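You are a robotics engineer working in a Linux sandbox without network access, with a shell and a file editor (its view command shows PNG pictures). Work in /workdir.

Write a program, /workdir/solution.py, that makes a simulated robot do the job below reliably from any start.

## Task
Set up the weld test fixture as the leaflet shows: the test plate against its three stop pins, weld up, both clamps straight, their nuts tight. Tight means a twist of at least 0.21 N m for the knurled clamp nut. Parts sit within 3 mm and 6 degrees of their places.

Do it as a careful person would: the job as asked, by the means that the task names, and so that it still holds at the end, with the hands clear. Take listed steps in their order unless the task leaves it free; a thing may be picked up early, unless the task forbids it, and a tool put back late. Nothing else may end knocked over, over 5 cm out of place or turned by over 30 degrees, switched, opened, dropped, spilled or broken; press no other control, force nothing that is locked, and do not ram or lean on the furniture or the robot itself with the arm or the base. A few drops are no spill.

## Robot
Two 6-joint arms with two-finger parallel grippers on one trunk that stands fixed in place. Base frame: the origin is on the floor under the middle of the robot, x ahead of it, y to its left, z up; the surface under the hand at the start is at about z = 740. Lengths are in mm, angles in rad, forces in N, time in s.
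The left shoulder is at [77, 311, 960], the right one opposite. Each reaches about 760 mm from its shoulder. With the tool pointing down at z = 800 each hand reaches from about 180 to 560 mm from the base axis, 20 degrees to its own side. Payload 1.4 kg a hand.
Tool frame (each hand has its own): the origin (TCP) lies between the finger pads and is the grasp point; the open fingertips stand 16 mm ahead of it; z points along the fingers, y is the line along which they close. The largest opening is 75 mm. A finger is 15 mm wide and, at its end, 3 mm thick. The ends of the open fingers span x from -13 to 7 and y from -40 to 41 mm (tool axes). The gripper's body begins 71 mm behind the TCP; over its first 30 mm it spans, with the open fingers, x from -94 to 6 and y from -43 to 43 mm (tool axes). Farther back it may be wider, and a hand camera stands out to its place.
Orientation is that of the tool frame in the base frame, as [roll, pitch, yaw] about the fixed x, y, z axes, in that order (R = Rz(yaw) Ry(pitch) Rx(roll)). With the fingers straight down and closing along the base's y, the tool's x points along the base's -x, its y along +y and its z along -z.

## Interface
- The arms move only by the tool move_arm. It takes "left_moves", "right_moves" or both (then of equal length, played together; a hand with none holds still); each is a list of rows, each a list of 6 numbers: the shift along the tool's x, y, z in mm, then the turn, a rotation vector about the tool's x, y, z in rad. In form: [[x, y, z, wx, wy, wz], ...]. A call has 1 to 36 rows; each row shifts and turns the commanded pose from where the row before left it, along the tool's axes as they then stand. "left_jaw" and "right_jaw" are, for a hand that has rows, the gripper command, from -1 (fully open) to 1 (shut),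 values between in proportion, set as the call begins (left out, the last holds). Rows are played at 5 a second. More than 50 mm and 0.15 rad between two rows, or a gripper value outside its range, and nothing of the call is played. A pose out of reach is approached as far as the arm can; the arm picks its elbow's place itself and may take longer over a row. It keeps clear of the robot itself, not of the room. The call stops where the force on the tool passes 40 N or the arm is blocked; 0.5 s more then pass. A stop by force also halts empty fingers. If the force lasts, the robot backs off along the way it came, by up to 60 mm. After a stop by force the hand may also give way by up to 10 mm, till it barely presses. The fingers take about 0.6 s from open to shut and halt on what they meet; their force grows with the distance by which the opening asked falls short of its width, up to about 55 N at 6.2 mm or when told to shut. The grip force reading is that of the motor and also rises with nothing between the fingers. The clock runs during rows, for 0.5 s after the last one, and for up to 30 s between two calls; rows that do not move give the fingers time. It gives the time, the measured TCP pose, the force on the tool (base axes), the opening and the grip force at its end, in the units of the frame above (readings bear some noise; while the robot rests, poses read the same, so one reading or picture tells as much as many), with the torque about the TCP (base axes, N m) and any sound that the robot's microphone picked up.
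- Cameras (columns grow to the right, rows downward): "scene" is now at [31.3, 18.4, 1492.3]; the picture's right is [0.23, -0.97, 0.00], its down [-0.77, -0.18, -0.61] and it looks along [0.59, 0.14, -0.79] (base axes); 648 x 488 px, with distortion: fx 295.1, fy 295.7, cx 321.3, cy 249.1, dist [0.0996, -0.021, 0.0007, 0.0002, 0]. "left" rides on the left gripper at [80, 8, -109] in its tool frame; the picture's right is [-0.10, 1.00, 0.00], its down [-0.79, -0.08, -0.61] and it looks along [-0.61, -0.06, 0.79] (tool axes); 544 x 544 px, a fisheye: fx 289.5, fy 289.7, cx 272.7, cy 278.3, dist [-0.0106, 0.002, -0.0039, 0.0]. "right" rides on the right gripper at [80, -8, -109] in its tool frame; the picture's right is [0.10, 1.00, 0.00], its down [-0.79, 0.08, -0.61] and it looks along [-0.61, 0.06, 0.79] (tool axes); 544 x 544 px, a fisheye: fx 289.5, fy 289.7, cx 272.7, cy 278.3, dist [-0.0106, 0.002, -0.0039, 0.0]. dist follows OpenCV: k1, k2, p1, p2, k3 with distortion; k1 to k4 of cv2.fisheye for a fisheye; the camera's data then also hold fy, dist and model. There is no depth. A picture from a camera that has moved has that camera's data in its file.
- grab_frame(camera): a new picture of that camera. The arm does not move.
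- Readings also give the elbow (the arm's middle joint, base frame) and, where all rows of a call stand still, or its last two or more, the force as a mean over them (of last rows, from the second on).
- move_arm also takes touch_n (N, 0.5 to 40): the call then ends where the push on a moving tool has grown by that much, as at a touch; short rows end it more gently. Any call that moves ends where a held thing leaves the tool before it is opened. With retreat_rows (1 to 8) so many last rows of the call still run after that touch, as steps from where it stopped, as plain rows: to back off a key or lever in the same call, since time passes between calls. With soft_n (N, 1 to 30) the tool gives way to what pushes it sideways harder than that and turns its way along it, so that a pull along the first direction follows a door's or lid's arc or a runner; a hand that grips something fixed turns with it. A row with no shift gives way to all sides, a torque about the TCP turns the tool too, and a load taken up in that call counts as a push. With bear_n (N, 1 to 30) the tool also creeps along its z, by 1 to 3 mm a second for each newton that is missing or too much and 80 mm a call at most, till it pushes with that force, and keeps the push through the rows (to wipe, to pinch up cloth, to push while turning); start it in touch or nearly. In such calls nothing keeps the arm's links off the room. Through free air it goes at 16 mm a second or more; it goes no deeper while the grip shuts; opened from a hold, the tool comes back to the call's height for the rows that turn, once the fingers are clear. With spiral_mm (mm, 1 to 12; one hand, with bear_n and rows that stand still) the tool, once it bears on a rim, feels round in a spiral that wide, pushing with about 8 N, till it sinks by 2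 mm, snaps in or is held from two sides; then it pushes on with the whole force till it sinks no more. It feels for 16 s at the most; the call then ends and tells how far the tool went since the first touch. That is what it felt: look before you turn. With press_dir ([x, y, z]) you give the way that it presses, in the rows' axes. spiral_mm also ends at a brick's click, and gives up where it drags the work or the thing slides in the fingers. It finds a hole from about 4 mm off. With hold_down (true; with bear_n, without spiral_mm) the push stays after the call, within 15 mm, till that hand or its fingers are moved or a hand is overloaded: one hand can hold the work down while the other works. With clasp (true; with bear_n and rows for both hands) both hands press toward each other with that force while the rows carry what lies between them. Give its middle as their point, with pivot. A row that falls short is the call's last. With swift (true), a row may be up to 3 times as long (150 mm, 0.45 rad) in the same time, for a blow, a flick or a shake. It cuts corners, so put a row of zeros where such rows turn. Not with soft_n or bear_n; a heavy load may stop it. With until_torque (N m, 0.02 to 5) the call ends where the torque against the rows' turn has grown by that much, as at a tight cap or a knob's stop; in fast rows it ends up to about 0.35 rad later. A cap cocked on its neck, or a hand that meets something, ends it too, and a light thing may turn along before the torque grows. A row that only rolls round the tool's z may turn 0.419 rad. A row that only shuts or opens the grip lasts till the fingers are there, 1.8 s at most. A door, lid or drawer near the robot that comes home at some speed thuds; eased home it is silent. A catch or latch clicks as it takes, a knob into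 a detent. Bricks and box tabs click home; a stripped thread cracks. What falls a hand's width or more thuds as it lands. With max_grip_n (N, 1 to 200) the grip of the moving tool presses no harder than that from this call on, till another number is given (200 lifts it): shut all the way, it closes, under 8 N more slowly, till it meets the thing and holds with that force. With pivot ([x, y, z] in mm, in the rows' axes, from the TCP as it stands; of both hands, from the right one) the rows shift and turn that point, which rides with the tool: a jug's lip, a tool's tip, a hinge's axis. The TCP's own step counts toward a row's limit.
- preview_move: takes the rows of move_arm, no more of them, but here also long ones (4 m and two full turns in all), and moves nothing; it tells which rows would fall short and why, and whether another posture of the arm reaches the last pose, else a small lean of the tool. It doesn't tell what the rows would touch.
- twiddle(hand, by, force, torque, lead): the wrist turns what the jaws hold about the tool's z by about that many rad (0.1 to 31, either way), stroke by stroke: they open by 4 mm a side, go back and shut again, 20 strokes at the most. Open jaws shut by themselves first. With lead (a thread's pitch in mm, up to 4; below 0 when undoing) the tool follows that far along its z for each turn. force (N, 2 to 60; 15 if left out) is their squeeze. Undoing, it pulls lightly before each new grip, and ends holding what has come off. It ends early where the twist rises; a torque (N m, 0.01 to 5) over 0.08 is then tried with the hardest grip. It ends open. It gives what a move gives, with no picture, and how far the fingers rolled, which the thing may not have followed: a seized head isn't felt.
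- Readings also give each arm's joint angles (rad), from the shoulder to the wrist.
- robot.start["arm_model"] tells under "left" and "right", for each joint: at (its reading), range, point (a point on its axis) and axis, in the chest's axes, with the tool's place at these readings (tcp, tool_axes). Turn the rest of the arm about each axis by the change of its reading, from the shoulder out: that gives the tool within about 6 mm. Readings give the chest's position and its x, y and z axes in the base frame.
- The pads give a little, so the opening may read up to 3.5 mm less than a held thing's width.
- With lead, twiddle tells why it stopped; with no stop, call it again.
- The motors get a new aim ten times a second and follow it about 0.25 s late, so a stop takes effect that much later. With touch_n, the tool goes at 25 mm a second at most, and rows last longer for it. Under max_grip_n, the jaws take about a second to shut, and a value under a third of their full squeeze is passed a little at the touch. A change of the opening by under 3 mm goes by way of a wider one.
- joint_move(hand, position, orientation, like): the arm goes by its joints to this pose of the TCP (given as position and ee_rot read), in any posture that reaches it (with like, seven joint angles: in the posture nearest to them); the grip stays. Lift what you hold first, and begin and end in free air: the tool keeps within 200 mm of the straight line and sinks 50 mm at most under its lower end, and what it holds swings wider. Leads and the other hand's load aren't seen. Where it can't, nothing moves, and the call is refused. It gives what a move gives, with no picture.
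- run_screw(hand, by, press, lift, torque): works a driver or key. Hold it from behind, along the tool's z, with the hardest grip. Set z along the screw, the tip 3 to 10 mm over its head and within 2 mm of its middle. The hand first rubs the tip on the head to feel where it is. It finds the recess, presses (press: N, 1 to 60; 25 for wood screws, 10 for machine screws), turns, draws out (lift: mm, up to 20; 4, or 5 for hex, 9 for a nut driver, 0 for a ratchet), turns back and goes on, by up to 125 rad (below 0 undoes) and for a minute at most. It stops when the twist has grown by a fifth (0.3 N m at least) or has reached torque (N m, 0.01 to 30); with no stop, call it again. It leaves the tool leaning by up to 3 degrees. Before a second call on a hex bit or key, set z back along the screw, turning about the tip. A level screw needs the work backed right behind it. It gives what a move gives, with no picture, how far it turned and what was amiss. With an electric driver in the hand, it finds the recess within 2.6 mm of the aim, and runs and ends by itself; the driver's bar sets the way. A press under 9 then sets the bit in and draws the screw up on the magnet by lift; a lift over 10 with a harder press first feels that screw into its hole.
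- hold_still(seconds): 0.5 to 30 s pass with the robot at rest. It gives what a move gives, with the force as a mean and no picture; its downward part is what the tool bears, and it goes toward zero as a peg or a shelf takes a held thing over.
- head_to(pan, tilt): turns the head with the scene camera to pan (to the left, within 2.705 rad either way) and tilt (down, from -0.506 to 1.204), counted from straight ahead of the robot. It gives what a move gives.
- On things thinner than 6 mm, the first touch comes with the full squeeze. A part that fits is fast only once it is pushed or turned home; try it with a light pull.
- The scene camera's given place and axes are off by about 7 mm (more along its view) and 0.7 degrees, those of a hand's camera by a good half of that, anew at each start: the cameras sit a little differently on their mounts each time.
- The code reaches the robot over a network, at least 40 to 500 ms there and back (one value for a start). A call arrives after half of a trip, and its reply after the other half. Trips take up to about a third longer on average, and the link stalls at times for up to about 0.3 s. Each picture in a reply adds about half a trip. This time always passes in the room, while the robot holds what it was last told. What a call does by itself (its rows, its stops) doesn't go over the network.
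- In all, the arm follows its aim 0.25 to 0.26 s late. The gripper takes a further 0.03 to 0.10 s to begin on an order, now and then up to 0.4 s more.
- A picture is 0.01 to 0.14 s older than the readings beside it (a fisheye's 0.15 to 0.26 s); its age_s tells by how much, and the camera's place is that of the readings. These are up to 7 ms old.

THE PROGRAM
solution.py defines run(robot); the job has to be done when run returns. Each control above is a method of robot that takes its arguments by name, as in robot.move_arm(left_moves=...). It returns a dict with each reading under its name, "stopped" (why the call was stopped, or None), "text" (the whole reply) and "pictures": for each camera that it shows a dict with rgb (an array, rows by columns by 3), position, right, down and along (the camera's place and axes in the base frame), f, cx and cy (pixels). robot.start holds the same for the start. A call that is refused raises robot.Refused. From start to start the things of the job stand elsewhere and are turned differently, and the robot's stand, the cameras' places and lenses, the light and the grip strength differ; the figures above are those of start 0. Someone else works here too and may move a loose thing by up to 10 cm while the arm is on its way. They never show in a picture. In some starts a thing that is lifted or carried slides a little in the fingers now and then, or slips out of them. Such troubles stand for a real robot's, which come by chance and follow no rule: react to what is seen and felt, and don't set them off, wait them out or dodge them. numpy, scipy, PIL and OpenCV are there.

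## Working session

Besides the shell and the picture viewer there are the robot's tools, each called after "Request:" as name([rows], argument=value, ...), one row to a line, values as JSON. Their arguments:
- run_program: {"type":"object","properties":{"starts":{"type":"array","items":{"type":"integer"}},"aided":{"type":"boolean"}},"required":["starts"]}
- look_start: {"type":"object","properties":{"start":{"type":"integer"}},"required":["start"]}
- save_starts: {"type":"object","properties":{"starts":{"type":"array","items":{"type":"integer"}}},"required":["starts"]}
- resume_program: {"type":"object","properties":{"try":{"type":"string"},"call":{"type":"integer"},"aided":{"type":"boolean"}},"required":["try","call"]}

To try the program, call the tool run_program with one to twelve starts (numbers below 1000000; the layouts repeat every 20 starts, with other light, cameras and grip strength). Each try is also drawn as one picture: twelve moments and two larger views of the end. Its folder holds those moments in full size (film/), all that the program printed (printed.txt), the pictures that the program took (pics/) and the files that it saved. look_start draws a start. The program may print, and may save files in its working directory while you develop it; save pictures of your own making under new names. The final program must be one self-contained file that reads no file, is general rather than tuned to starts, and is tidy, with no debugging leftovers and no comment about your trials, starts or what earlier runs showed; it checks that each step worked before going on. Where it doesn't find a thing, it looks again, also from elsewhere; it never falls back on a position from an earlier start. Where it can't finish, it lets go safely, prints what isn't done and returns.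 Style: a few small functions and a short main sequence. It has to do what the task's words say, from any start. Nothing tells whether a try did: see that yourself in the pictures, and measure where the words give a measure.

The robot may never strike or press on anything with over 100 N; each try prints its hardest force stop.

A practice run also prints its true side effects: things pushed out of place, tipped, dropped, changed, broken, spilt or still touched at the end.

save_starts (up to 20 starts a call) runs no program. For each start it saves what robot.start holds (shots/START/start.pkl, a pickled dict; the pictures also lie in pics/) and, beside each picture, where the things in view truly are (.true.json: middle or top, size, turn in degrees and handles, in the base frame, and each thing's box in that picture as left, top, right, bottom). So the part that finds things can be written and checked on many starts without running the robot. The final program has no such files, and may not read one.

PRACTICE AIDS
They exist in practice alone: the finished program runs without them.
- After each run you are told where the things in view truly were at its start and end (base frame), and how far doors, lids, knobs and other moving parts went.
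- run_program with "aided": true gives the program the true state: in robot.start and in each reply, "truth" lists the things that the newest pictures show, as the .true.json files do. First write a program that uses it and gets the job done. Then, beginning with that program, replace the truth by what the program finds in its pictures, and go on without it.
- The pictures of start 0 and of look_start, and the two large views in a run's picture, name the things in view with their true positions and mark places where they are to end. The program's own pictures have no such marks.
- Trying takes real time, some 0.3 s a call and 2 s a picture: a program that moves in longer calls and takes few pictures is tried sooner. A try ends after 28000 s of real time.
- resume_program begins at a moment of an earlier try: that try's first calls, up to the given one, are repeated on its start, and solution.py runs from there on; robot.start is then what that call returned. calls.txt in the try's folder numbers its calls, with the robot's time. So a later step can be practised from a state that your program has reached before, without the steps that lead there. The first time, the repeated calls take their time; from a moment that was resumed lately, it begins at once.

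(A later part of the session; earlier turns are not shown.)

```bash
cd /workdir && cat src/f_cell.py src/g_survey.py src/h_planning.py
```

```text
# ---------------------------------------------------------------- seeing and moving in the work cell

def line(A, B, step=12., turn=.1):
    """Poses along the straight way from A to B."""
    twist = twist_between(A, B)
    n = int(max(norm(twist[:3]) / step, norm(twist[3:]) / turn)) + 1
    return np.array([nudged(A, twist * s) for s in np.linspace(0, 1, n + 1)])


def raised(T, height):
    return shifted(T, UP * height)


class Cell:
    """The robot and what it knows of the things on the bench."""

    def __init__(self, robot):
        self.robot = robot
        self.arms = self.left, self.right = Arm(robot, "left"), Arm(robot, "right")
        self.left.other, self.right.other = self.right, self.left
        self.fixture = make("fixture")
        self.things, self.placed, self.calibrated = [make("trunk", np.eye(4))], [], False
        self.displaced = {}  # where things stood before the work shifted them

    def without(self, *bodies):
        return [b for b in self.things if b not in bodies]

    def scene_picture(self, pan=0.):
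        self.robot.head_to(pan=pan, tilt=.95)
        view = View(self.robot.grab_frame(camera="scene")["pictures"]["scene"])
        if self.fixture in self.things:
            self.anchor(view, np.array([12, 12, 3, .002, .002, .012]), self.fixture.T)
        view.hands = [arm.body() for arm in self.arms]
        return view

    def picture(self, arm):
        if not (arm.settled and arm.other.settled):
            reply = self.robot.hold_still(seconds=.5)
            for each in self.arms:
                each.take(reply)
                each.estimate()
                each.settled = True
        view = View(self.robot.grab_frame(camera=arm.side)["pictures"][arm.side])
        arm.reading = view.T @ inv(arm.given_mount)
        return arm.carry(view)

    def anchor(self, view, spread, frame=None):
        """Corrects the view's pose by the fixture, if that shows well."""
        before = view.T
        fit = Fit([view], [self.fixture], self.things, spread, of_camera=True, frame=frame)
        if fit.share > .5 and fit.count > 40:
            return fit
        view.T = before
        return None

    def look(self, arm):
        """A hand picture; where it shows the fixture, it also calibrates the arm."""
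        view = self.picture(arm)
        fit = self.anchor(view, 1.3 * arm.calibration.spread(arm.reading))
        #D was = arm.T
        if fit:
            arm.calibration.observe(arm.reading, view.T @ inv(arm.mount), fit.information)
        view.anchored = bool(fit)
        #D arm.estimate(); note("  look", arm.side, bool(fit) and "%.2f/%d" % (fit.share, fit.count), tw(was, arm.T))
        return arm.carry(view)

    def clearance(self, arm, tools, opening, things, load=None, floor=BENCH_Z):
        """For each tool pose, the room in mm between each bit of the hand or its load and the things or bench."""
        centres, radii, wanted = arm.spheres(tools, opening)
        radii = radii + wanted
        if load is not None:
            centres = np.concatenate([centres, load @ tools[:, :3, :3].transpose(0, 2, 1) + tools[:, None, :3, 3]], 1)
            radii = np.r_[radii, np.zeros(len(load))]
        room = np.minimum(centres[..., 2] - floor - radii, 25)
        radii = np.broadcast_to(radii, room.shape)
        for body in things:
            local = apply(inv(body.T), centres)
            for solid in body.solids:
                near = norm(local - solid.middle) < solid.radius + radii + room
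                room[near] = np.minimum(room[near], solid.distance(local[near]) - radii[near] - 12 * (body.kind == "hand"))
        return room

    def route(self, arm, goal, height):
        """Up to a height, drawn in as far as reach demands, across by the joints, and down to the goal."""
        def top(T):
            inward = unit((arm.shoulder - apply(T, -WRIST_TO_TOOL)) * (1, 1, 0))
            poses = shifted(raised(T, max(height - T[2, 3], 0)), np.outer(range(0, 150, 5), inward))
            return poses[np.minimum(arm.calibration.joints_for(poses)[1], min(arm.calibration.joints_for(T)[1], 0)).argmax()]

        start = arm.calibration.true_pose(arm.command)
        tops = top(start), top(goal)
        joints = inverse(np.array(tops), arm.sign)[0]
        across = forward(np.linspace(*joints, int(np.abs(joints[1] - joints[0]).max() / .03) + 2), arm.sign)[0]
        return np.concatenate([line(start, tops[0]), across, line(tops[1], goal)])

    def ready_jaws(self, arm, opening):
        """Lifts the hand until nothing is in the fingers' way, and sets their opening."""
        tools = shifted(arm.T, np.outer(range(0, 90, 10), UP))
        room = np.min([self.clearance(arm, tools, width, self.things).min(1) for width in np.linspace(arm.opening, opening, 6)], 0)
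        level = np.minimum(room, 4).argmax()
        if level:
            arm.move(tools[level], step=15)
        arm.set_jaws(opening, 2)

    def travel(self, arm, goal, opening=None, make_way=True):
        """Moves by the lowest way that keeps clear of everything; the other arm makes way or is avoided."""
        if opening is not None and abs(opening - arm.opening) > 2:
            self.ready_jaws(arm, opening)
        things, best = self.without(arm.held) + ([] if make_way else [arm.other.body()]), (-np.inf, None)
        for height in (0, 810, 830, 855, 880, 920, 970, 1030):
            path = self.route(arm, goal, height)
            room = self.clearance(arm, path, arm.opening, things, arm.load()).min(1)
            gone = np.r_[0, np.cumsum(norm(np.diff(path[:, :2, 3], axis=0)))]
            wanted = np.minimum(np.minimum(room[0] + .3 * gone, room[-1] + .3 * (gone[-1] - gone)) - 4, 15)
            spare = arm.calibration.joints_for(path)[1]
            merit = min((room - wanted).min(), 100 * (spare.min() - min(spare[0], spare[-1], 0) + .08))
            best = best_of([best, (merit, path)])
            if merit >= 0:
                break
        #D note("  travel", arm.side, goal[:3, 3], "top %.0f" % best[1][:, 2, 3].max(), "merit %.1f" % best[0])
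        if best[0] < -14:
            raise Trouble(f"no free way for the {arm.side} arm")
        if make_way and self.clearance(arm, best[1], arm.opening, [arm.other.body()], arm.load(), floor=0).min() < 8:
            self.park(arm.other)
        arm.follow(best[1])
        if arm.stopped:
            raise Trouble(f"the {arm.side} arm was stopped on its way")

    def park(self, arm):
        goal = aimed((260, 460 * arm.sign, 990), 0, 0)
        if norm(arm.T[:3, 3] - goal[:3, 3]) > 40:
            self.travel(arm, goal, make_way=False)

    def calibrate(self, arm):
        """Learns where the camera sits by the fingers, and where the arm is by the fixture."""
        views, side = [], arm.sign
        for place, heading, tilt in (((-200, 220, 170), -45, 10), ((-90, 150, 130), -45, 30), ((-130, 50, 130), -10, 35),
                                     ((-40, 170, 130), -60, 50), ((-230, 120, 120), -30, 20), ((-150, 300, 130), -60, 15)):
            self.travel(arm, aimed(apply(self.fixture.T, np.multiply(place, (1, side, 1))), side * heading * DEG, tilt * DEG), 75)
            views.append(self.look(arm))
        if sum(view.anchored for view in views) < 3:
            raise Trouble(f"the {arm.side} camera does not find the fixture")

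    def find_mount(self, arm):
        """Fits the open fingers to the hand's own pictures of the bare bench."""
        views = []
        for y in (440, 360):
            self.travel(arm, aimed((330, y * arm.sign, 920), 0, -15 * DEG), 75)
            views.append(self.picture(arm))
            views[-1].T, views[-1].hands = arm.given_mount, []
        model = Body("fingers", fingers(arm.opening, "black"), T=np.eye(4))
        fit = Fit(views, [model], [], np.array([5, 5, 5, .007, .007, .007]), frame=arm.given_mount)
        #D note("mount", arm.side, "%.2f" % fit.share, fit.change * U6)
        if fit.share > .4:
            arm.mount = inv(model.T) @ arm.given_mount


# ---------------------------------------------------------------- the survey

def spun(rest, span, step=10):
    return [flat(yaw=a * DEG) @ rest for a in range(-span // 2, span // 2, step)]


RESTS = dict(fixture=spun(flat(z=BLOCK), 80), shield=spun(flat(z=8), 180), rack=spun(flat(z=BLOCK), 180),
             plate=spun(flat(), 180), clamp=spun(flat(), 360), nut=[flat()], washer=[flat()])
QUALITY = dict(fixture=.3, plate=.3, clamp=.3, shield=.17, rack=.17, nut=.15, washer=.15)


def overviews(cell):
    """Pictures of the bench from the head, then from the hands."""
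    for arm in cell.arms:
        cell.park(arm)
    for pan in (0, -.3, .3):
        yield cell.scene_picture(pan)
    for stand in [b for b in cell.things if b.kind == "stand"]:
        for aside in (30, -30):
            yield look_closely(cell, patch_of(stand.T[:3, 3] + (55, aside, -BLOCK), 25))
    for y, x in itertools.product((-260, 0, 260), (400, 620)) if cell.calibrated else ():
        yield look_closely(cell, patch_of((x, y, BENCH_Z), 130))


def together(cell, body):
    """The body and, if it is a holder or sits in one, all else that moves with it; the holder comes last."""
    holder = body.holder or body
    return [b for b in cell.things if b.holder is holder] + [holder]


def find_leaflet(view, fixture):
    """The leaflet leans behind the fixture, where its white margin stands out most from all around it."""
    board, light = make("leaflet"), cv2.GaussianBlur(np.log(view.rgb.min(-1) + 20), (3, 3), 0)
    corners, middle = board.solids[0].corners[[0, 3, 7, 4]], board.solids[0].middle
    rim = along_edges(corners, np.roll(corners, -1, 0), 20)[0] - middle
    poses = fixture.T @ np.array([flat(x, y, -BLOCK, yaw * DEG)
                                  for x, y, yaw in itertools.product(range(100, 270, 6), range(-180, 181, 6), range(-9, 10, 3))])
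    inside, outside = (cv2.remap(light, view.project(np.einsum("nij,pj->npi", poses[:, :3, :3], middle + rim * size)
                                                     + poses[:, None, :3, 3]).astype(np.float32), None, cv2.INTER_LINEAR)
                       for size in (.96, 1.04))
    board.T = poses[np.tanh(2 * (inside - outside)).sum(1).argmax()]
    #D note("  leaflet", tw(fixture.T, board.T))
    return board


def enter(cell, view, body):
    """Enters a newly found thing among the known ones, and with it what stands behind, under or in it."""
    cell.things.append(body)
    if body.kind == "fixture":
        cell.things.append(find_leaflet(view, body))
    if body.kind == "shield":
        body.holder = make("stand", raised(body.T, 14))
        cell.things.append(body.holder)
    if body.kind == "rack":
        evidence = Evidence(view, cell.things)
        for hole in RACK_HOLES:
            pegs = [make(kind, body.T @ flat(*hole)) for kind in PEGS]
            cell.things.append(max(pegs, key=lambda peg: evidence.match(peg, 2)[1]))
            cell.things[-1].holder = body


def relocate(cell, body, T):
    """Gives a known thing, and all that moves with it, a new place."""
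    members = together(cell, body)
    turn = wrap(yaw_of(T) - yaw_of(body.T), np.pi if len(members) > 1 else 2 * np.pi)
    motion = flat(*T[:3, 3], turn) @ pose(p=-body.T[:3, 3])
    #D note("  MOVED", body.kind, tw(body.T, motion @ body.T))
    for member in members:
        member.T = motion @ member.T


def locate(cell, bodies):
    """Finds things that stand on the bench, from as many viewpoints as it takes."""
    for view in overviews(cell):
        for body in list(bodies):
            unknown = [member for b in bodies for member in together(cell, b)]
            quality, T = Evidence(view, cell.without(*unknown), grounds=["bench"]).find(body, RESTS[body.kind])
            if quality < QUALITY[body.kind]:
                continue
            bodies.remove(body)
            if body in cell.things:
                relocate(cell, body, T)
            else:
                body.T = T
                enter(cell, view, body)
        if not bodies:
            return
    raise Trouble("not found: " + ", ".join(body.kind for body in bodies))


def survey(cell):
    locate(cell, [cell.fixture])
    for arm in cell.arms:
        cell.find_mount(arm)
        cell.calibrate(arm)
        cell.park(arm)
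    cell.calibrated = True
    locate(cell, [make(kind) for kind in ("shield", "rack", "plate", "clamp", "clamp", "nut", "nut", "washer", "washer")])


def find_moved(cell, *ignored):
    """Looks over the bench, and finds those loose things anew that have left their places."""
    loose = [b for b in cell.without(cell.fixture, *cell.placed, *ignored) if b.kind in RESTS]
    evidence = Evidence(next(overviews(cell)), cell.without(*(m for b in loose for m in together(cell, b))))
    #D note("  presence", [(b.kind, "%.2f" % evidence.match(b, 6)[1]) for b in loose])
    gone = [b for b in loose if evidence.match(b, 6)[1] < 1.4 * QUALITY[b.kind]]
    if gone:
        with contextlib.suppress(Trouble):  # each is looked for more closely when its turn comes
            locate(cell, gone)


# ---------------------------------------------------------------- choosing grips

YAWS = np.array([flat(yaw=a * DEG) for a in range(-180, 180, 6)])
SETBACKS = dict(plate=(0, 10), clamp=(0, 16))
HARD = 30.  # effort from which a pose counts as out of reach


def pinching(point, heading, tilt):
    """Tool poses that pinch a point with the finger corners that lie lowest."""
    corner = np.multiply.outer(np.clip(1.4 + 6 * np.sin(tilt), -2, PINCH[0]), (1, 0, 0)) + PINCH * UP
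    return aimed(point, heading, tilt) @ pose(p=-corner)


def grid(*axes):
    return np.array(list(itertools.product(*axes)), float).T


def holds(part):
    """Tool poses in the part's frame that grip it squarely, and how much each is disliked."""
    middle, headings = part.solids[0].middle[2], (0,) if part.kind in ROUND else (0, np.pi)
    setback, heading, pitch = grid(SETBACKS.get(part.kind, (0,)), headings, np.arange(-180, 180, 3) * DEG)
    height = middle - min(2, middle / 4) * np.sign(np.cos(pitch))
    return pinching(np.c_[-setback * np.cos(heading), 0 * height, height], heading, pitch), setback / 40


def effort(cell, arm, tools, opening, things):
    """How awkward each tool pose is, by the joints' limits and the room around the hand."""
    shape, tools = tools.shape[:-2], tools.reshape(-1, 4, 4)
    q, spare = arm.calibration.joints_for(tools)
    spare = np.minimum(spare, arm.calibration.joints_for(raised(tools, 50))[1] + .05)
    cost = (np.maximum(.2 - spare, 0) / .13) ** 2 + .7 * q[:, 5] ** 2 + (np.arccos(-.999 * tools[:, 2, 2]) - .55) ** 2
    reached = (spare > -.06) & (tools[:, 2, 2] < -.1)
    for some in np.array_split(np.flatnonzero(reached), reached.sum() // 500 + 1) if reached.any() else ():
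        room = cell.clearance(arm, tools[some], opening, things)
        cost[some] += np.maximum(-room.min(1), 0) ** 2 + .2 * np.exp(-np.maximum(room, 0) / 3).sum(1)
    return np.where(reached, cost, np.inf).reshape(shape)


def open_width(part):
    return WIDTH[part.kind] * 1.2 + 13


def resting(part, R):
    """The pose in which the part, turned by R, touches the plane z = 0."""
    return pose(R, -UP * (part.outline() @ R[2]).min())


def upright(part):
    return part.T[2, 2] > .7


def free_spot(things):
    return max(grid(range(300, 480, 20), range(-120, 121, 20), [BENCH_Z]).T,
               key=lambda p: min(gap(p + 5 * UP, things), 85) - .25 * norm(p[:2] - (400, 0)))


def stopovers(part, things):
    """Poses (rest by yaw) on a free spot of the bench where a part can be gripped anew by either hand."""
    spot, quarters = free_spot(things), range(1 if upright(part) or part.kind not in ROUND else 4)
    return np.array([shifted(YAWS[::2] @ resting(part, rot((0, k * np.pi / 2, 0))), spot) for k in quarters])


def taking(cell, part, T):
    """The poses that look like T, and for each the effort of gripping the part there, by arm, pose and hold."""
    starts = np.array([S for S in T @ YAWS if abs(S[2, 1]) < .06] if part.kind in ROUND else [T])
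    tools, own = holds(part)
    return starts, own + [effort(cell, arm, starts[:, None] @ tools, open_width(part), cell.without(part)) for arm in cell.arms]


def plan(cell, part, goals, dislike):
    """The next leg of the easiest way to one of the goals: arm, hold, first and last pose, and whether it is the last leg."""
    things, (tools, own), (starts, take) = cell.without(part), holds(part), taking(cell, part, part.T)

    def efforts(poses, opening):
        return np.array([effort(cell, arm, poses[:, None] @ tools, opening, things) for arm in cell.arms])

    put = efforts(goals, WIDTH[part.kind] + 7) + np.reshape(dislike, (-1, 1))
    ends, onward = goals, put
    if (take.min(1) + put.min(1)).min() > 6:
        stops = stopovers(part, things)
        ends, via = np.concatenate([goals, *stops]), efforts(np.concatenate(stops), open_width(part))
        if part.kind in PEGS:
            via[:, :stops.shape[1]] = np.inf  # a peg does not stand on its shank
        for _ in range(3):
            rest = (via + own + onward.min(1)[:, None]).min((0, 2)).reshape(stops.shape[:2]) + 2
            if part.kind in ROUND:
                rest[::2] = rest[::2].min(1, keepdims=True)
            onward = np.concatenate([put, via + rest.reshape(-1, 1)], 1)
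    total = take.min(1) + onward.min(1)
    arm, hold = np.unravel_index(total.argmin(), total.shape)
    start, end = take[arm, :, hold].argmin(), onward[arm, :, hold].argmin()
    #D note("  plan", part.kind, cell.arms[arm].side, "take %.1f on %.1f" % (take[arm, start, hold], onward[arm, end, hold]), "direct %.1f" % (take.min(1) + put.min(1)).min(), "from", ht(starts[start] @ tools[hold]), "to", ht(ends[end] @ tools[hold]), end < len(goals))
    if total.min() > 2 * HARD:
        raise Trouble(f"no grip brings the {part.kind} to its place")
    return cell.arms[arm], tools[hold], starts[start], ends[end], end < len(goals)


def worth(arm, T, points, things, other_eye):
    """How well the hand's camera sees the points from a tool pose: from near by, unhidden, and across another view."""
    camera = T @ arm.mount
    eye, sight = camera[:3, 3], points - camera[:3, 3]
    seen = (cast(eye, unit(sight), things + [arm.body(T)])[0] > norm(sight) - 1) & (unit(sight) @ camera[:3, 2] > .66)
    across = 1 if other_eye is None else norm(np.cross(unit(points.mean(0) - other_eye), unit(sight.mean(0))))
    return seen.mean() * min(across, .85) / max(norm(sight.mean(0)), 190)


def look_closely(cell, points, other_eye=None):
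    """A picture of some points on the bench or fixture, from an easy pose of either hand."""
    back, heading, tilt = grid((0, 50, 110, 180), np.arange(-90, 91, 18) * DEG, np.arange(5, 66, 15) * DEG)
    x, y, _ = points.mean(0)
    tools = pinching(np.c_[x - back * np.cos(heading), y - back * np.sin(heading), 855 + 0 * back], heading, tilt)
    cost = np.array([effort(cell, arm, tools, 75, cell.things) + back / 100 for arm in cell.arms]).ravel()
    choices = [(cell.arms[i // len(tools)], tools[i % len(tools)], cost[i]) for i in np.argsort(cost)[:70] if cost[i] < 8]
    if not choices:
        raise Trouble("a part lies out of reach")
    arm, tool, _ = max(choices, key=lambda c: worth(*c[:2], points, cell.things, other_eye) / (15 + c[2]))
    cell.travel(arm, tool, 75)
    return cell.look(arm)


def patch_of(point, radius):
    return at_height(circle(radius, *point[:2], 12), point[2] + 6)


def watch(cell, worker, part):
    """Brings the other hand's camera to where it sees the part across the worker's own line of sight."""
    helper, points, things = worker.other, apply(part.T, part.outline()), cell.without(part)
    target, hands = points.mean(0), [worker.body(raised(worker.T, h)) for h in (0, -50, 50)]
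    bearing, dip, distance, turn, tilt = grid(np.arange(16, 101, 14) * -helper.sign * DEG, (.4, .7), (220, 270, 330, 420),
                                              (0, .4 * helper.sign), (1.15, 1.35))
    tools = aimed(target - aimed((0, 0, 0), bearing, np.pi / 2 - dip)[:, :3, 2] * distance[:, None], bearing + turn, tilt - dip)
    tools = np.concatenate([[helper.T], tools @ pose(p=-helper.mount[:3, 3])])
    fine = (helper.calibration.joints_for(tools)[1] > .03) & (cell.clearance(helper, tools, 75, things + hands).min(1) > 15)
    best = max(np.flatnonzero(fine), default=0, key=lambda i: (1 if i else 1.25) * worth(
        helper, tools[i], points, things + hands[:1], (worker.T @ worker.mount)[:3, 3]))
    #D note("  watch", best, fine.sum())
    if best:
        cell.travel(helper, tools[best], 75, make_way=False)
```

```bash
cd /workdir && cat src/i_handling.py src/ii_dislodging.py src/j_steps.py
```

```text
# ---------------------------------------------------------------- handling parts

def refit(cell, views, bodies, spread, rise=0.):
    """Fits resting bodies, as one, to pictures. Gives the share of edges that agree, or 0 and leaves the poses."""
    before, last = [body.T for body in bodies], bodies[-1]
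    turn = 0 if last.kind in ROUND and upright(last) else spread / 70
    askew = abs(last.T[2, 2]) < .99999
    lean, enough = .03 * (askew or last.kind == "shield"), .36 if askew and last.kind != "shield" else .45
    fit = Fit(views, bodies, cell.things, np.array([spread, spread, rise, lean, lean, turn]), frame=pose(p=last.T[:3, 3]))
    #D note("  refit", last.kind, "%.2f/%d" % (fit.share, fit.count), fit.change * U6, last.T[:3, 3])
    if fit.share < enough:
        for body, T in zip(bodies, before):
            body.T = T
    return fit.share * (fit.share >= enough)


def measure(cell, arm, spread):
    """Fits the held part to pictures from both hands, which tells how it sits in the fingers."""
    views, part, pinch = [cell.look(arm.other), cell.look(arm)], arm.held, arm.T @ pose(p=PINCH)
    best, start = (.42, None), part.T
    for scale, slide, swing in [(spread, 0, 0), *itertools.product([3], (0, 5, 10), (0, -.2, .2)), (10, 0, 0)]:
        part.T = turned(raised(start, -slide), arm.T[:3, 1] * swing, pinch[:3, 3])
        fit = Fit(views, [part], cell.things, scale * np.array([1, .7, 1, .005, .02, .005]), frame=pinch)
        if fit.share > best[0]:
            #D note("  measure", part.kind, scale, slide, swing, "%.2f/%d" % (fit.share, fit.count), tw(start, part.T))
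            best = fit.share + .1, part.T
        if best[0] > .75:
            break
    if best[1] is None:
        arm.estimate()
        raise Trouble(f"the {part.kind} has shifted in the fingers")
    arm.grip = inv(arm.T) @ best[1]
    arm.estimate()


def grip(cell, arm, part, hold, opening, widths):
    """Comes down on a resting part, looking on the way, and shuts the jaws, which must halt within some widths."""
    def tool(height=0.):
        return raised((plumb(part.T) if part.holder or part.kind == "shield" else part.T) @ hold, height)

    clear = apply(part.T, part.outline())[:, 2].max() - apply(tool(), PINCH)[2] + 9
    for height, spread in ((65, 7), (clear, 2.5)):
        cell.travel(arm, tool(height), opening)
        views = [cell.look(arm)]
        held_fast = part.holder and refit(cell, views, together(cell, part), spread, 1.2)
        if not (refit(cell, views, [part], .8) if held_fast else refit(cell, views, [part], spread, 1.2)):
            raise Lost(part)
    arm.move(tool(clear), tool(4), step=8, rest=1)
    arm.reach(tool())
    #D note("  at grasp", tw(tool(), arm.T), arm.force)
    arm.set_jaws(0)
    #D note("  closed", tw(tool(), arm.T), arm.force, arm.opening)
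    if not max(widths[0] - 4, .8) < arm.opening < widths[-1] + 3.5:
        raise Lost(part)
    arm.held, arm.grip, arm.least_opening = part, inv(arm.T) @ part.T, max(.7 * arm.opening - 2, .8)
    arm.grip[1, 3] -= apply(arm.grip, part.solids[0].middle)[1] * (part.kind in ROUND)
    part.holder, part.last_rest = None, part.T


def lift(arm, height):
    part = arm.held
    arm.move(raised(arm.T, height), step=4, free=False)
    if arm.stopped:
        let_go(arm)
        raise Trouble(f"the {part.kind} is caught")


def let_go(arm, room=8.):
    arm.held = None
    arm.set_jaws(min(arm.opening + 1.5 + room, 75), max_grip_n=200)
    arm.move(raised(arm.T, 35), step=8, free=False)


def set_down(arm, goal):
    """Lowers the held part until it rests, and lets go of it."""
    part = arm.held
    arm.move(raised(goal, -2) @ inv(arm.grip), step=2.5, free=False)
    #D note("  set down", tw(goal, part.T), arm.force)
    let_go(arm)
    part.T = goal


def put_aside(cell, arm):
    """Lays what the hand holds on a free spot of the bench, tipped so that a flat part will fall flat."""
    part, things, axis = arm.held, cell.without(arm.held), arm.held.T[:3, 2]
    tip = unit(np.cross(axis, UP)) * min(np.arccos(.9999 * axis[2]), .9) * (part.kind not in ROUND)
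    goals = shifted(YAWS @ resting(part, rot(tip) @ part.T[:3, :3]), free_spot(things))
    goal = goals[effort(cell, arm, goals @ inv(arm.grip), arm.opening + 10, things).argmin()]
    cell.travel(arm, raised(goal, 15) @ inv(arm.grip))
    set_down(arm, goal)


def bring(cell, part, goals, dislike=0.):
    """Picks the part up in a hold that reaches one of the goals; gives the arm and that goal."""
    for _ in range(8):
        if make_room(cell, part) or dislodge(cell, part):
            continue
        arm, hold, part.T, end, last = plan(cell, part, goals, dislike)
        grip(cell, arm, part, hold, open_width(part), [WIDTH[part.kind]])
        lift(arm, 18)
        if last:
            return arm, end
        cell.travel(arm, raised(end, 15) @ inv(arm.grip))
        set_down(arm, end)
    raise Trouble(f"the {part.kind} could not be brought within reach")


def hover(cell, arm, goal, height):
    """Holds the part over its goal, in view of both hands."""
    cell.travel(arm, raised(goal, height + 6) @ inv(arm.grip))
    watch(cell, arm, arm.held)
    measure(cell, arm, 1.5)


def steady(cell, arm, goal, height):
    """Moves the held part to just over its goal, and sees where it has truly got to."""
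    arm.move(raised(goal, height) @ inv(arm.grip), step=5, rest=1)
    measure(cell, arm, .7)


def mate(cell, arm, goal, entry):
    """Fits the held part into its hole or over its stud, which it meets at a height over the goal, and pushes it home."""
    part, misses = arm.held, []
    hover(cell, arm, goal, entry + 4)
    for offset in [(0, 0)] * 2 + list(circle(1.3, sides=5)) + list(circle(2.3, sides=7)):
        steady(cell, arm, goal, entry + 4)
        aim = shifted(goal, (*(np.array(offset) - sum(misses) / (len(misses) + 1)), 0))
        #D note("  hover", tw(aim, part.T), arm.force)
        arm.move(raised(aim, entry - 6) @ inv(arm.grip), step=2.5, free=False)
        #D note("  down", tw(goal, part.T), tw(goal, aim)[:2], arm.force)
        misses.append(np.clip(part.T[:2, 3] - aim[:2, 3], -3, 3))
        if part.T[2, 3] - goal[2, 3] < entry - 1.7:
            arm.move(raised(goal, -2) @ inv(arm.grip), step=3, free=False)
            #D note("  home", tw(goal, part.T), arm.force)
            if part.T[2, 3] - goal[2, 3] < 4:
                let_go(arm)
                part.T = goal
                return
        lift(arm, goal[2, 3] + entry + 3 - part.T[2, 3])
    raise Trouble(f"the {part.kind} does not go in")


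def inspect(cell, part, guesses, spread, rise=0., views=None):
    """Fits a resting part to pictures, by default from both hands, from whichever guess suits best."""
    views, results = views or [cell.look(arm) for arm in cell.arms], []
    for part.T in guesses:
        results.append((refit(cell, views, [part], spread, rise), part.T))
    share, part.T = max(results, key=lambda result: result[0])
    if not share:
        raise Lost(part)


NOSE = np.array([-3.6, 0., 15.4])  # the edge of the shut fingertips that leads when the tool leans forward


def plan_push(cell, part, point, bearing, distance, angles, tilts):
    """The effort, arm and turn of the shut fingers, among some angles to the push and some tilts, that push most easily."""
    way, start = flat(yaw=bearing)[:3, 0], apply(part.T, point)
    off, tilt = grid(angles, tilts) * DEG
    lead = 2.65 * np.abs(np.sin(off)) + np.maximum(2.2 * np.cos(off), -18 * np.cos(off))
    tools = aimed(-np.outer(lead, way), bearing + off, tilt) @ pose(p=-NOSE)
    cost = np.array([sum(effort(cell, arm, shifted(tools, start + way * s), 0, cell.things if s < 0 else cell.without(part))
                         for s in (-6, *range(10, int(distance), 10), distance)) + off ** 2 for arm in cell.arms])
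    return cost.min(), cell.arms[cost.min(1).argmin()], tools[cost.min(0).argmin()]


def push(cell, part, point, bearing, distance, angles=range(-60, 61, 6), tilts=range(45, 76, 3), slant=0.):
    """Pushes with shut fingertips on a point in the part's frame."""
    way, start = flat(yaw=bearing)[:3, 0], apply(part.T, point)
    cost, arm, tool = plan_push(cell, part, point, bearing, distance, angles, tilts)
    #D note("  push", part.kind, arm.side, "%.1f mm cost %.1f" % (distance, cost), ht(tool))
    if cost > 2 * HARD:
        raise Trouble(f"the {part.kind} cannot be pushed into place")
    cell.travel(arm, shifted(tool, start - 7 * way + 20 * UP), 0)
    watch(cell, arm, part)
    cell.look(arm)
    arm.move(shifted(tool, start - 5 * way), step=6, rest=1)
    stroke, aim = apply(flat(yaw=bearing), (1, slant, 0)), distance - 1
    arm.move(shifted(tool, start - way), shifted(tool, start + aim * stroke), step=1.5, free=False)
    for _ in range(4):
        short = distance - (apply(arm.T, NOSE) - apply(tool, NOSE) - start) @ way
        #D note("  short %.1f" % short)
        if short < .4:
            break
        aim += min(short, 1.)
        arm.move(shifted(tool, start + aim * stroke), free=False)
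    #D note("  pushed", tw(shifted(tool, start), arm.T), arm.force)
    back = shifted(tool, start + aim * (stroke - way) - 5 * way)
    arm.move(back, shifted(back, 35 * UP - 10 * way), step=6, free=False)


# ---------------------------------------------------------------- parts that lie awkwardly

def rough_holds(cell, part, things):
    """Ways of getting the fingers around a part, squarely or not: minus the effort, arm, tool pose and opening."""
    is_round, radius = part.kind in ROUND, part.solids[0].radius
    axis, corners = part.T[:3, 2 * is_round], apply(part.T, np.vstack([s.points for s in part.solids]))
    for turn, setback in grid(np.arange(0, 360, 6) * DEG, (-.35, 0, .35) if is_round else (0, .25)).T:
        heading, skew = np.arctan2(axis[1], axis[0]) + turn, wrap(turn, np.pi / (1 + is_round)) * norm(axis[:2])
        frame = flat(*part.middle, heading) @ flat(-setback * radius)
        local = apply(inv(frame), corners)
        between = local[np.abs(local[:, 0]) < np.abs(local[:, 0]).min() + 8]
        high, middle, width = between.max(0), (between.min(0) + between.max(0)) / 2, np.ptp(between[:, 1])
        if width < 71 and abs(skew) < .7 and abs(wrap(heading)) < 2.2:
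            rise, tilt = grid((-1, max(high[2] - middle[2] - 6, 0)), np.arange(6, 61, 3) * DEG)
            tools, opening = pinching(apply(frame, middle * (0, 1, 1) + np.outer(rise, UP)), heading, tilt), min(width + 8, 75)
            for arm in cell.arms:
                cost = np.max([effort(cell, arm, tools, w, things) for w in (opening, min(width, WIDTH[part.kind]))], 0) + rise / 4
                yield -cost.min() - (skew / .25) ** 2 - 3 * abs(setback), arm, tools[cost.argmin()], opening


def sliding(part, point, way):
    """The poses, mm by mm, of a part when a fingertip that does not slip moves one of its points."""
    T, solid = part.T, part.solids[0]
    while True:
        lever = np.cross(UP, T[:3, :3] @ (point - solid.middle))
        T = shifted(turned(T, UP * (lever @ way) / (.3 * solid.radius ** 2 + lever @ lever), apply(T, point)), way)
        yield T


def shoves(cell, part):
    """Pushes that the part has room to follow: the effort of gripping it afterwards, its pose then, and the push."""
    things, outline = cell.without(part), part.outline()
    bottom, room = apply(part.T, outline)[:, 2].min(), min(gap(apply(part.T, outline), things), 0) - 1.5
    for bearing, aside in grid(np.arange(0, 360, 15) * DEG, (0,) if part.kind in ROUND else (-.7, 0, .7)).T:
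        frame = flat(*part.middle, bearing) @ flat(-100, aside * part.solids[0].radius)
        way, start = frame[:3, 0], frame[:3, 3]
        depths = [cast(start + s * frame[:3, 1], way[None], [part])[0][0] for s in (-2, 2)]
        if np.isfinite(sum(depths)) and np.ptp(depths) < 4:
            point = apply(inv(part.T), (start + min(depths) * way) * (1, 1, 0) + (bottom + 10) * UP)
            for distance, T in zip((12, 24, 36, 48), itertools.islice(sliding(part, point, way), 11, None, 12)):
                if gap(apply(T, outline), things) < room:
                    break
                yield taking(cell, part, T)[1].min() + distance / 12, T, (point, bearing, distance)


def shove(cell, part, to_beat):
    """Pushes the part to where it is easier to grip, if there is such a push."""
    fingers_as = range(-180, 180, 12), range(24, 55, 6)
    offers = sorted(shoves(cell, part), key=lambda offer: offer[0])[:30]
    merit, T, stroke = best_of([(-np.inf, None, None)] + [
        (-np.sqrt(min(after, 1e4)) - plan_push(cell, part, *stroke, *fingers_as)[0] / 3, T, stroke) for after, T, stroke in offers])
    #D note("  shove", merit, stroke, T is not None and tw(part.T, T))
    if merit ** 2 >= to_beat:
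        return False
    push(cell, part, *stroke, *fingers_as)
    part.T = T
    return True


def dislodge(cell, part):
    """Gets a part that no hand can grip well to a better place; tells whether it has moved the part."""
    square = taking(cell, part, part.T)[1].min()
    if square < 8 or part.holder:
        return False
    ease, arm, tool, opening = best_of(rough_holds(cell, part, cell.without(part)))
    #D note("  dislodge square %.1f rough %.1f" % (square, -ease), arm.side, ht(tool), opening)
    least = min(square, -ease)
    if least < 14 or not shove(cell, part, least):
        if square < 3 - ease or -ease > 2 * HARD:
            return False
        grip(cell, arm, part, inv(part.T) @ tool, opening, (8, opening - 5))
        lift(arm, 30)
        put_aside(cell, arm)
    if not is_there(cell, part):
        raise Lost(part)
    return True


# ---------------------------------------------------------------- the leaflet's steps

TIGHT = .21


def turn_from(seat, part):
    return wrap(yaw_of(part.T) - yaw_of(seat), 2 * np.pi if part.kind == "clamp" else np.pi)


def set_round(cell, part, seat):
    """A peg goes into its hole, a washer over its stud, and a nut onto the start of the thread."""
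    height = seat[2, 3] - cell.fixture.T[2, 3]
    rest = THREAD_TOP if part.kind == "nut" else height
    arm, goal = bring(cell, part, raised(seat, rest - height) @ YAWS)
    mate(cell, arm, goal, SHANK if part.kind in PEGS else STUD_TOP - rest)


def check_round(cell, part, seat):
    inspect(cell, part, [seat], 1., 2.)
    if norm(part.T[:3, 3] - seat[:3, 3]) > 2.8:
        raise Trouble(f"a {part.kind} is not seated")


def set_plate(cell, part, seat):
    """Lays the plate on its buttons a little short of the pins, leaning it as far as reach demands."""
    lean, turn, flip = grid(np.arange(0, 22, 3) * DEG, np.arange(-10, 11, 5) * DEG, (0, np.pi))
    goals = np.array([turned(flat(-4.5 - 30 * abs(t), -6 - 15 * abs(t), 14, np.pi / 2 + t + f), (0, -b, 0), (-18, 0, 14))
                      for b, t, f in zip(lean, turn, flip)])
    arm, goal = bring(cell, part, cell.fixture.T @ goals, (lean / .15) ** 2 + (turn / .08) ** 2)
    #D note("  plate goal", tw(seat, goal))
    hover(cell, arm, goal, 13)
    steady(cell, arm, goal, 13)
    set_down(arm, goal)


def seat_plate(cell, part, seat):
    """Pushes the plate against the two pins behind it and the one at its left end."""
    guesses = [flat(*part.T[:2, 3], seat[2, 3], yaw_of(seat) + turn_from(seat, part))]
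    for attempt in range(12):
        inspect(cell, part, guesses, 3.5)
        gaps = part.solids[0].distance(apply(inv(part.T) @ cell.fixture.T, at_height(HOLES["pin"], 20))) - WIDTH["pin"] / 2
        #D note("  gaps", gaps, tw(seat, part.T))
        if gaps.max() < (1.3 if part in cell.placed else .3) + .12 * attempt:
            return
        if gaps[:2].max() > gaps[2] or gaps[:2].min() > 2:
            along = np.clip(8 * (gaps[1] - gaps[0]), -20, 20)
            push(cell, part, (along + gaps[2], 25, 7), yaw_of(cell.fixture.T), np.interp(along, (-26, 26), gaps[:2]) + 2)
        else:
            push(cell, part, (-55, 17, 7), yaw_of(seat), gaps[2] + 2, slant=-.25)
        guesses = [seat, seat @ flat(-gaps[2]), part.T]
    raise Trouble("the plate does not lie against its pins")


def set_clamp(cell, part, seat):
    turns = np.arange(-36, 37, 4) * DEG
    arm, goal = bring(cell, part, np.array([seat @ flat(yaw=t) for t in turns]), np.abs(turns) * 4)
    mate(cell, arm, goal, STUD_TOP - 26)


def straighten(cell, part, seat):
    """Turns a clamp about its stud by pushing on whichever end stands out to the front."""
    front, extra, turn, guesses = -np.sign(seat[0, 1]), 0., np.inf, [part.T]
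    for attempt in range(9):
        inspect(cell, part, guesses + [seat], 4.)
        turn, before = turn_from(seat, part) - .7 * DEG, turn  # the nut will drag it a little clockwise
        #D note("  clamp", tw(seat, part.T))
        if abs(turn) < (2.2 + .2 * attempt + (part in cell.placed)) * DEG:
            return
        extra, lever = extra + .6 if turn / before > .6 else 0., -32 if turn * front < 0 else 16
        play = np.clip(1 + front * twist_between(seat, part.T)[1], 0, 2)
        push(cell, part, (lever, 11 * front, 8), yaw_of(seat) + turn / 2 - front * np.pi / 2, .9 * abs(lever * turn) + play + extra)
        guesses = [seat @ flat(yaw=turn * .6)]
    raise Trouble("a clamp is not straight")


def around(nut_pose, heading, tilt):
    """Tool poses that have the nut's rim well between the pads."""
    return aimed(apply(nut_pose, (0, 0, 13)), heading, tilt) @ pose(p=(-1, 0, -8))


def plan_stroke(cell, nut, seat):
    """The arm, tilt and headings of the longest easy clockwise stroke around a nut."""
    tilts, headings, strokes = np.arange(25, 58, 4) * DEG, np.arange(147, -148, -7) * DEG, []
    for arm in cell.arms:
        for tilt, costs in zip(tilts, effort(cell, arm, around(seat, headings, tilts[:, None]), 44, cell.without(nut))):
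            runs = itertools.groupby(range(len(headings)), lambda i: costs[i] < 3.5)
            strokes += [(arm, tilt, headings[list(run)]) for easy, run in runs if easy]
    if max((len(stroke[2]) for stroke in strokes), default=0) < 4:
        raise Trouble("a nut is out of reach")
    return max(strokes, key=lambda stroke: len(stroke[2]) - 10 * stroke[1])


def recheck(cell, nut):
    """Makes sure that the plate and this nut's clamp still lie right, while they can yet be moved."""
    for part, (kind, place, _, finish) in zip(cell.placed, STEPS):
        if kind == "plate" or (kind == "clamp" and norm(part.T[:2, 3] - nut.T[:2, 3]) < 20):
            finish(cell, part, cell.fixture.T @ place)


def tighten(cell, nut, seat):
    """Runs the nut down stroke by stroke, then twists it hard until it has withstood more than the twist asked."""
    recheck(cell, nut)
    arm, tilt, headings = plan_stroke(cell, nut, seat)
    #D note("  strokes", arm.side, tilt / DEG, headings[[0, -1]] / DEG)
    height, swept, twists, firm = nut.T[2, 3] - seat[2, 3], headings, [.1] * 9, 0
    for stroke in range(int(14 * 2 * np.pi / np.ptp(headings))):
        nut.T, anew = raised(seat, height), stroke == 0 or arm.stopped
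        if anew:
            cell.travel(arm, raised(around(nut.T, swept[-1], tilt), 25), 44)
            cell.park(arm.other)
            cell.look(arm)
        arm.move(*around(nut.T, swept[::-1], tilt), step=8 if anew else 16, opening=44, wait=2, free=False)
        if stroke % 3 == 0 and refit(cell, [cell.look(arm)], [nut], .4, 1.5):
            height = max(nut.T[2, 3] - seat[2, 3], 0)
        swept, squeeze = (headings, 32) if height > .6 else (headings[:11], 200)
        arc = around(raised(seat, height), swept, tilt)
        arm.move(arc[0], arc[0], *arc, step=16, opening=0, free=False, max_grip_n=squeeze)
        #D note("  stroke", stroke, "h %.1f" % height, tw(arc[-1], arm.T), arm.torque[2], arm.opening)
        height = max(height - PITCH * np.ptp(swept) / (2 * np.pi), 0)
        twists.append(arm.torque[2])
        twist = twists[-1] - np.median(twists)  # less the joints' friction
        firm += (height < 1.2) * (3 if twist > 2 * TIGHT else twist > TIGHT or bool(arm.stopped))
        if firm >= 3:
            break
    let_go(arm, 14)
    watch(cell, arm, nut)
    check_round(cell, nut, seat)
    #D for b, step in zip(cell.placed, STEPS):
    #D     if b.kind == "plate" or (b.kind == "clamp" and norm(b.T[:2, 3] - nut.T[:2, 3]) < 20): inspect(cell, b, [b.T], 3.); note("  after", b.kind, tw(cell.fixture.T @ step[1], b.T))
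    if firm < 3:
        raise Trouble("a nut does not get tight")
```

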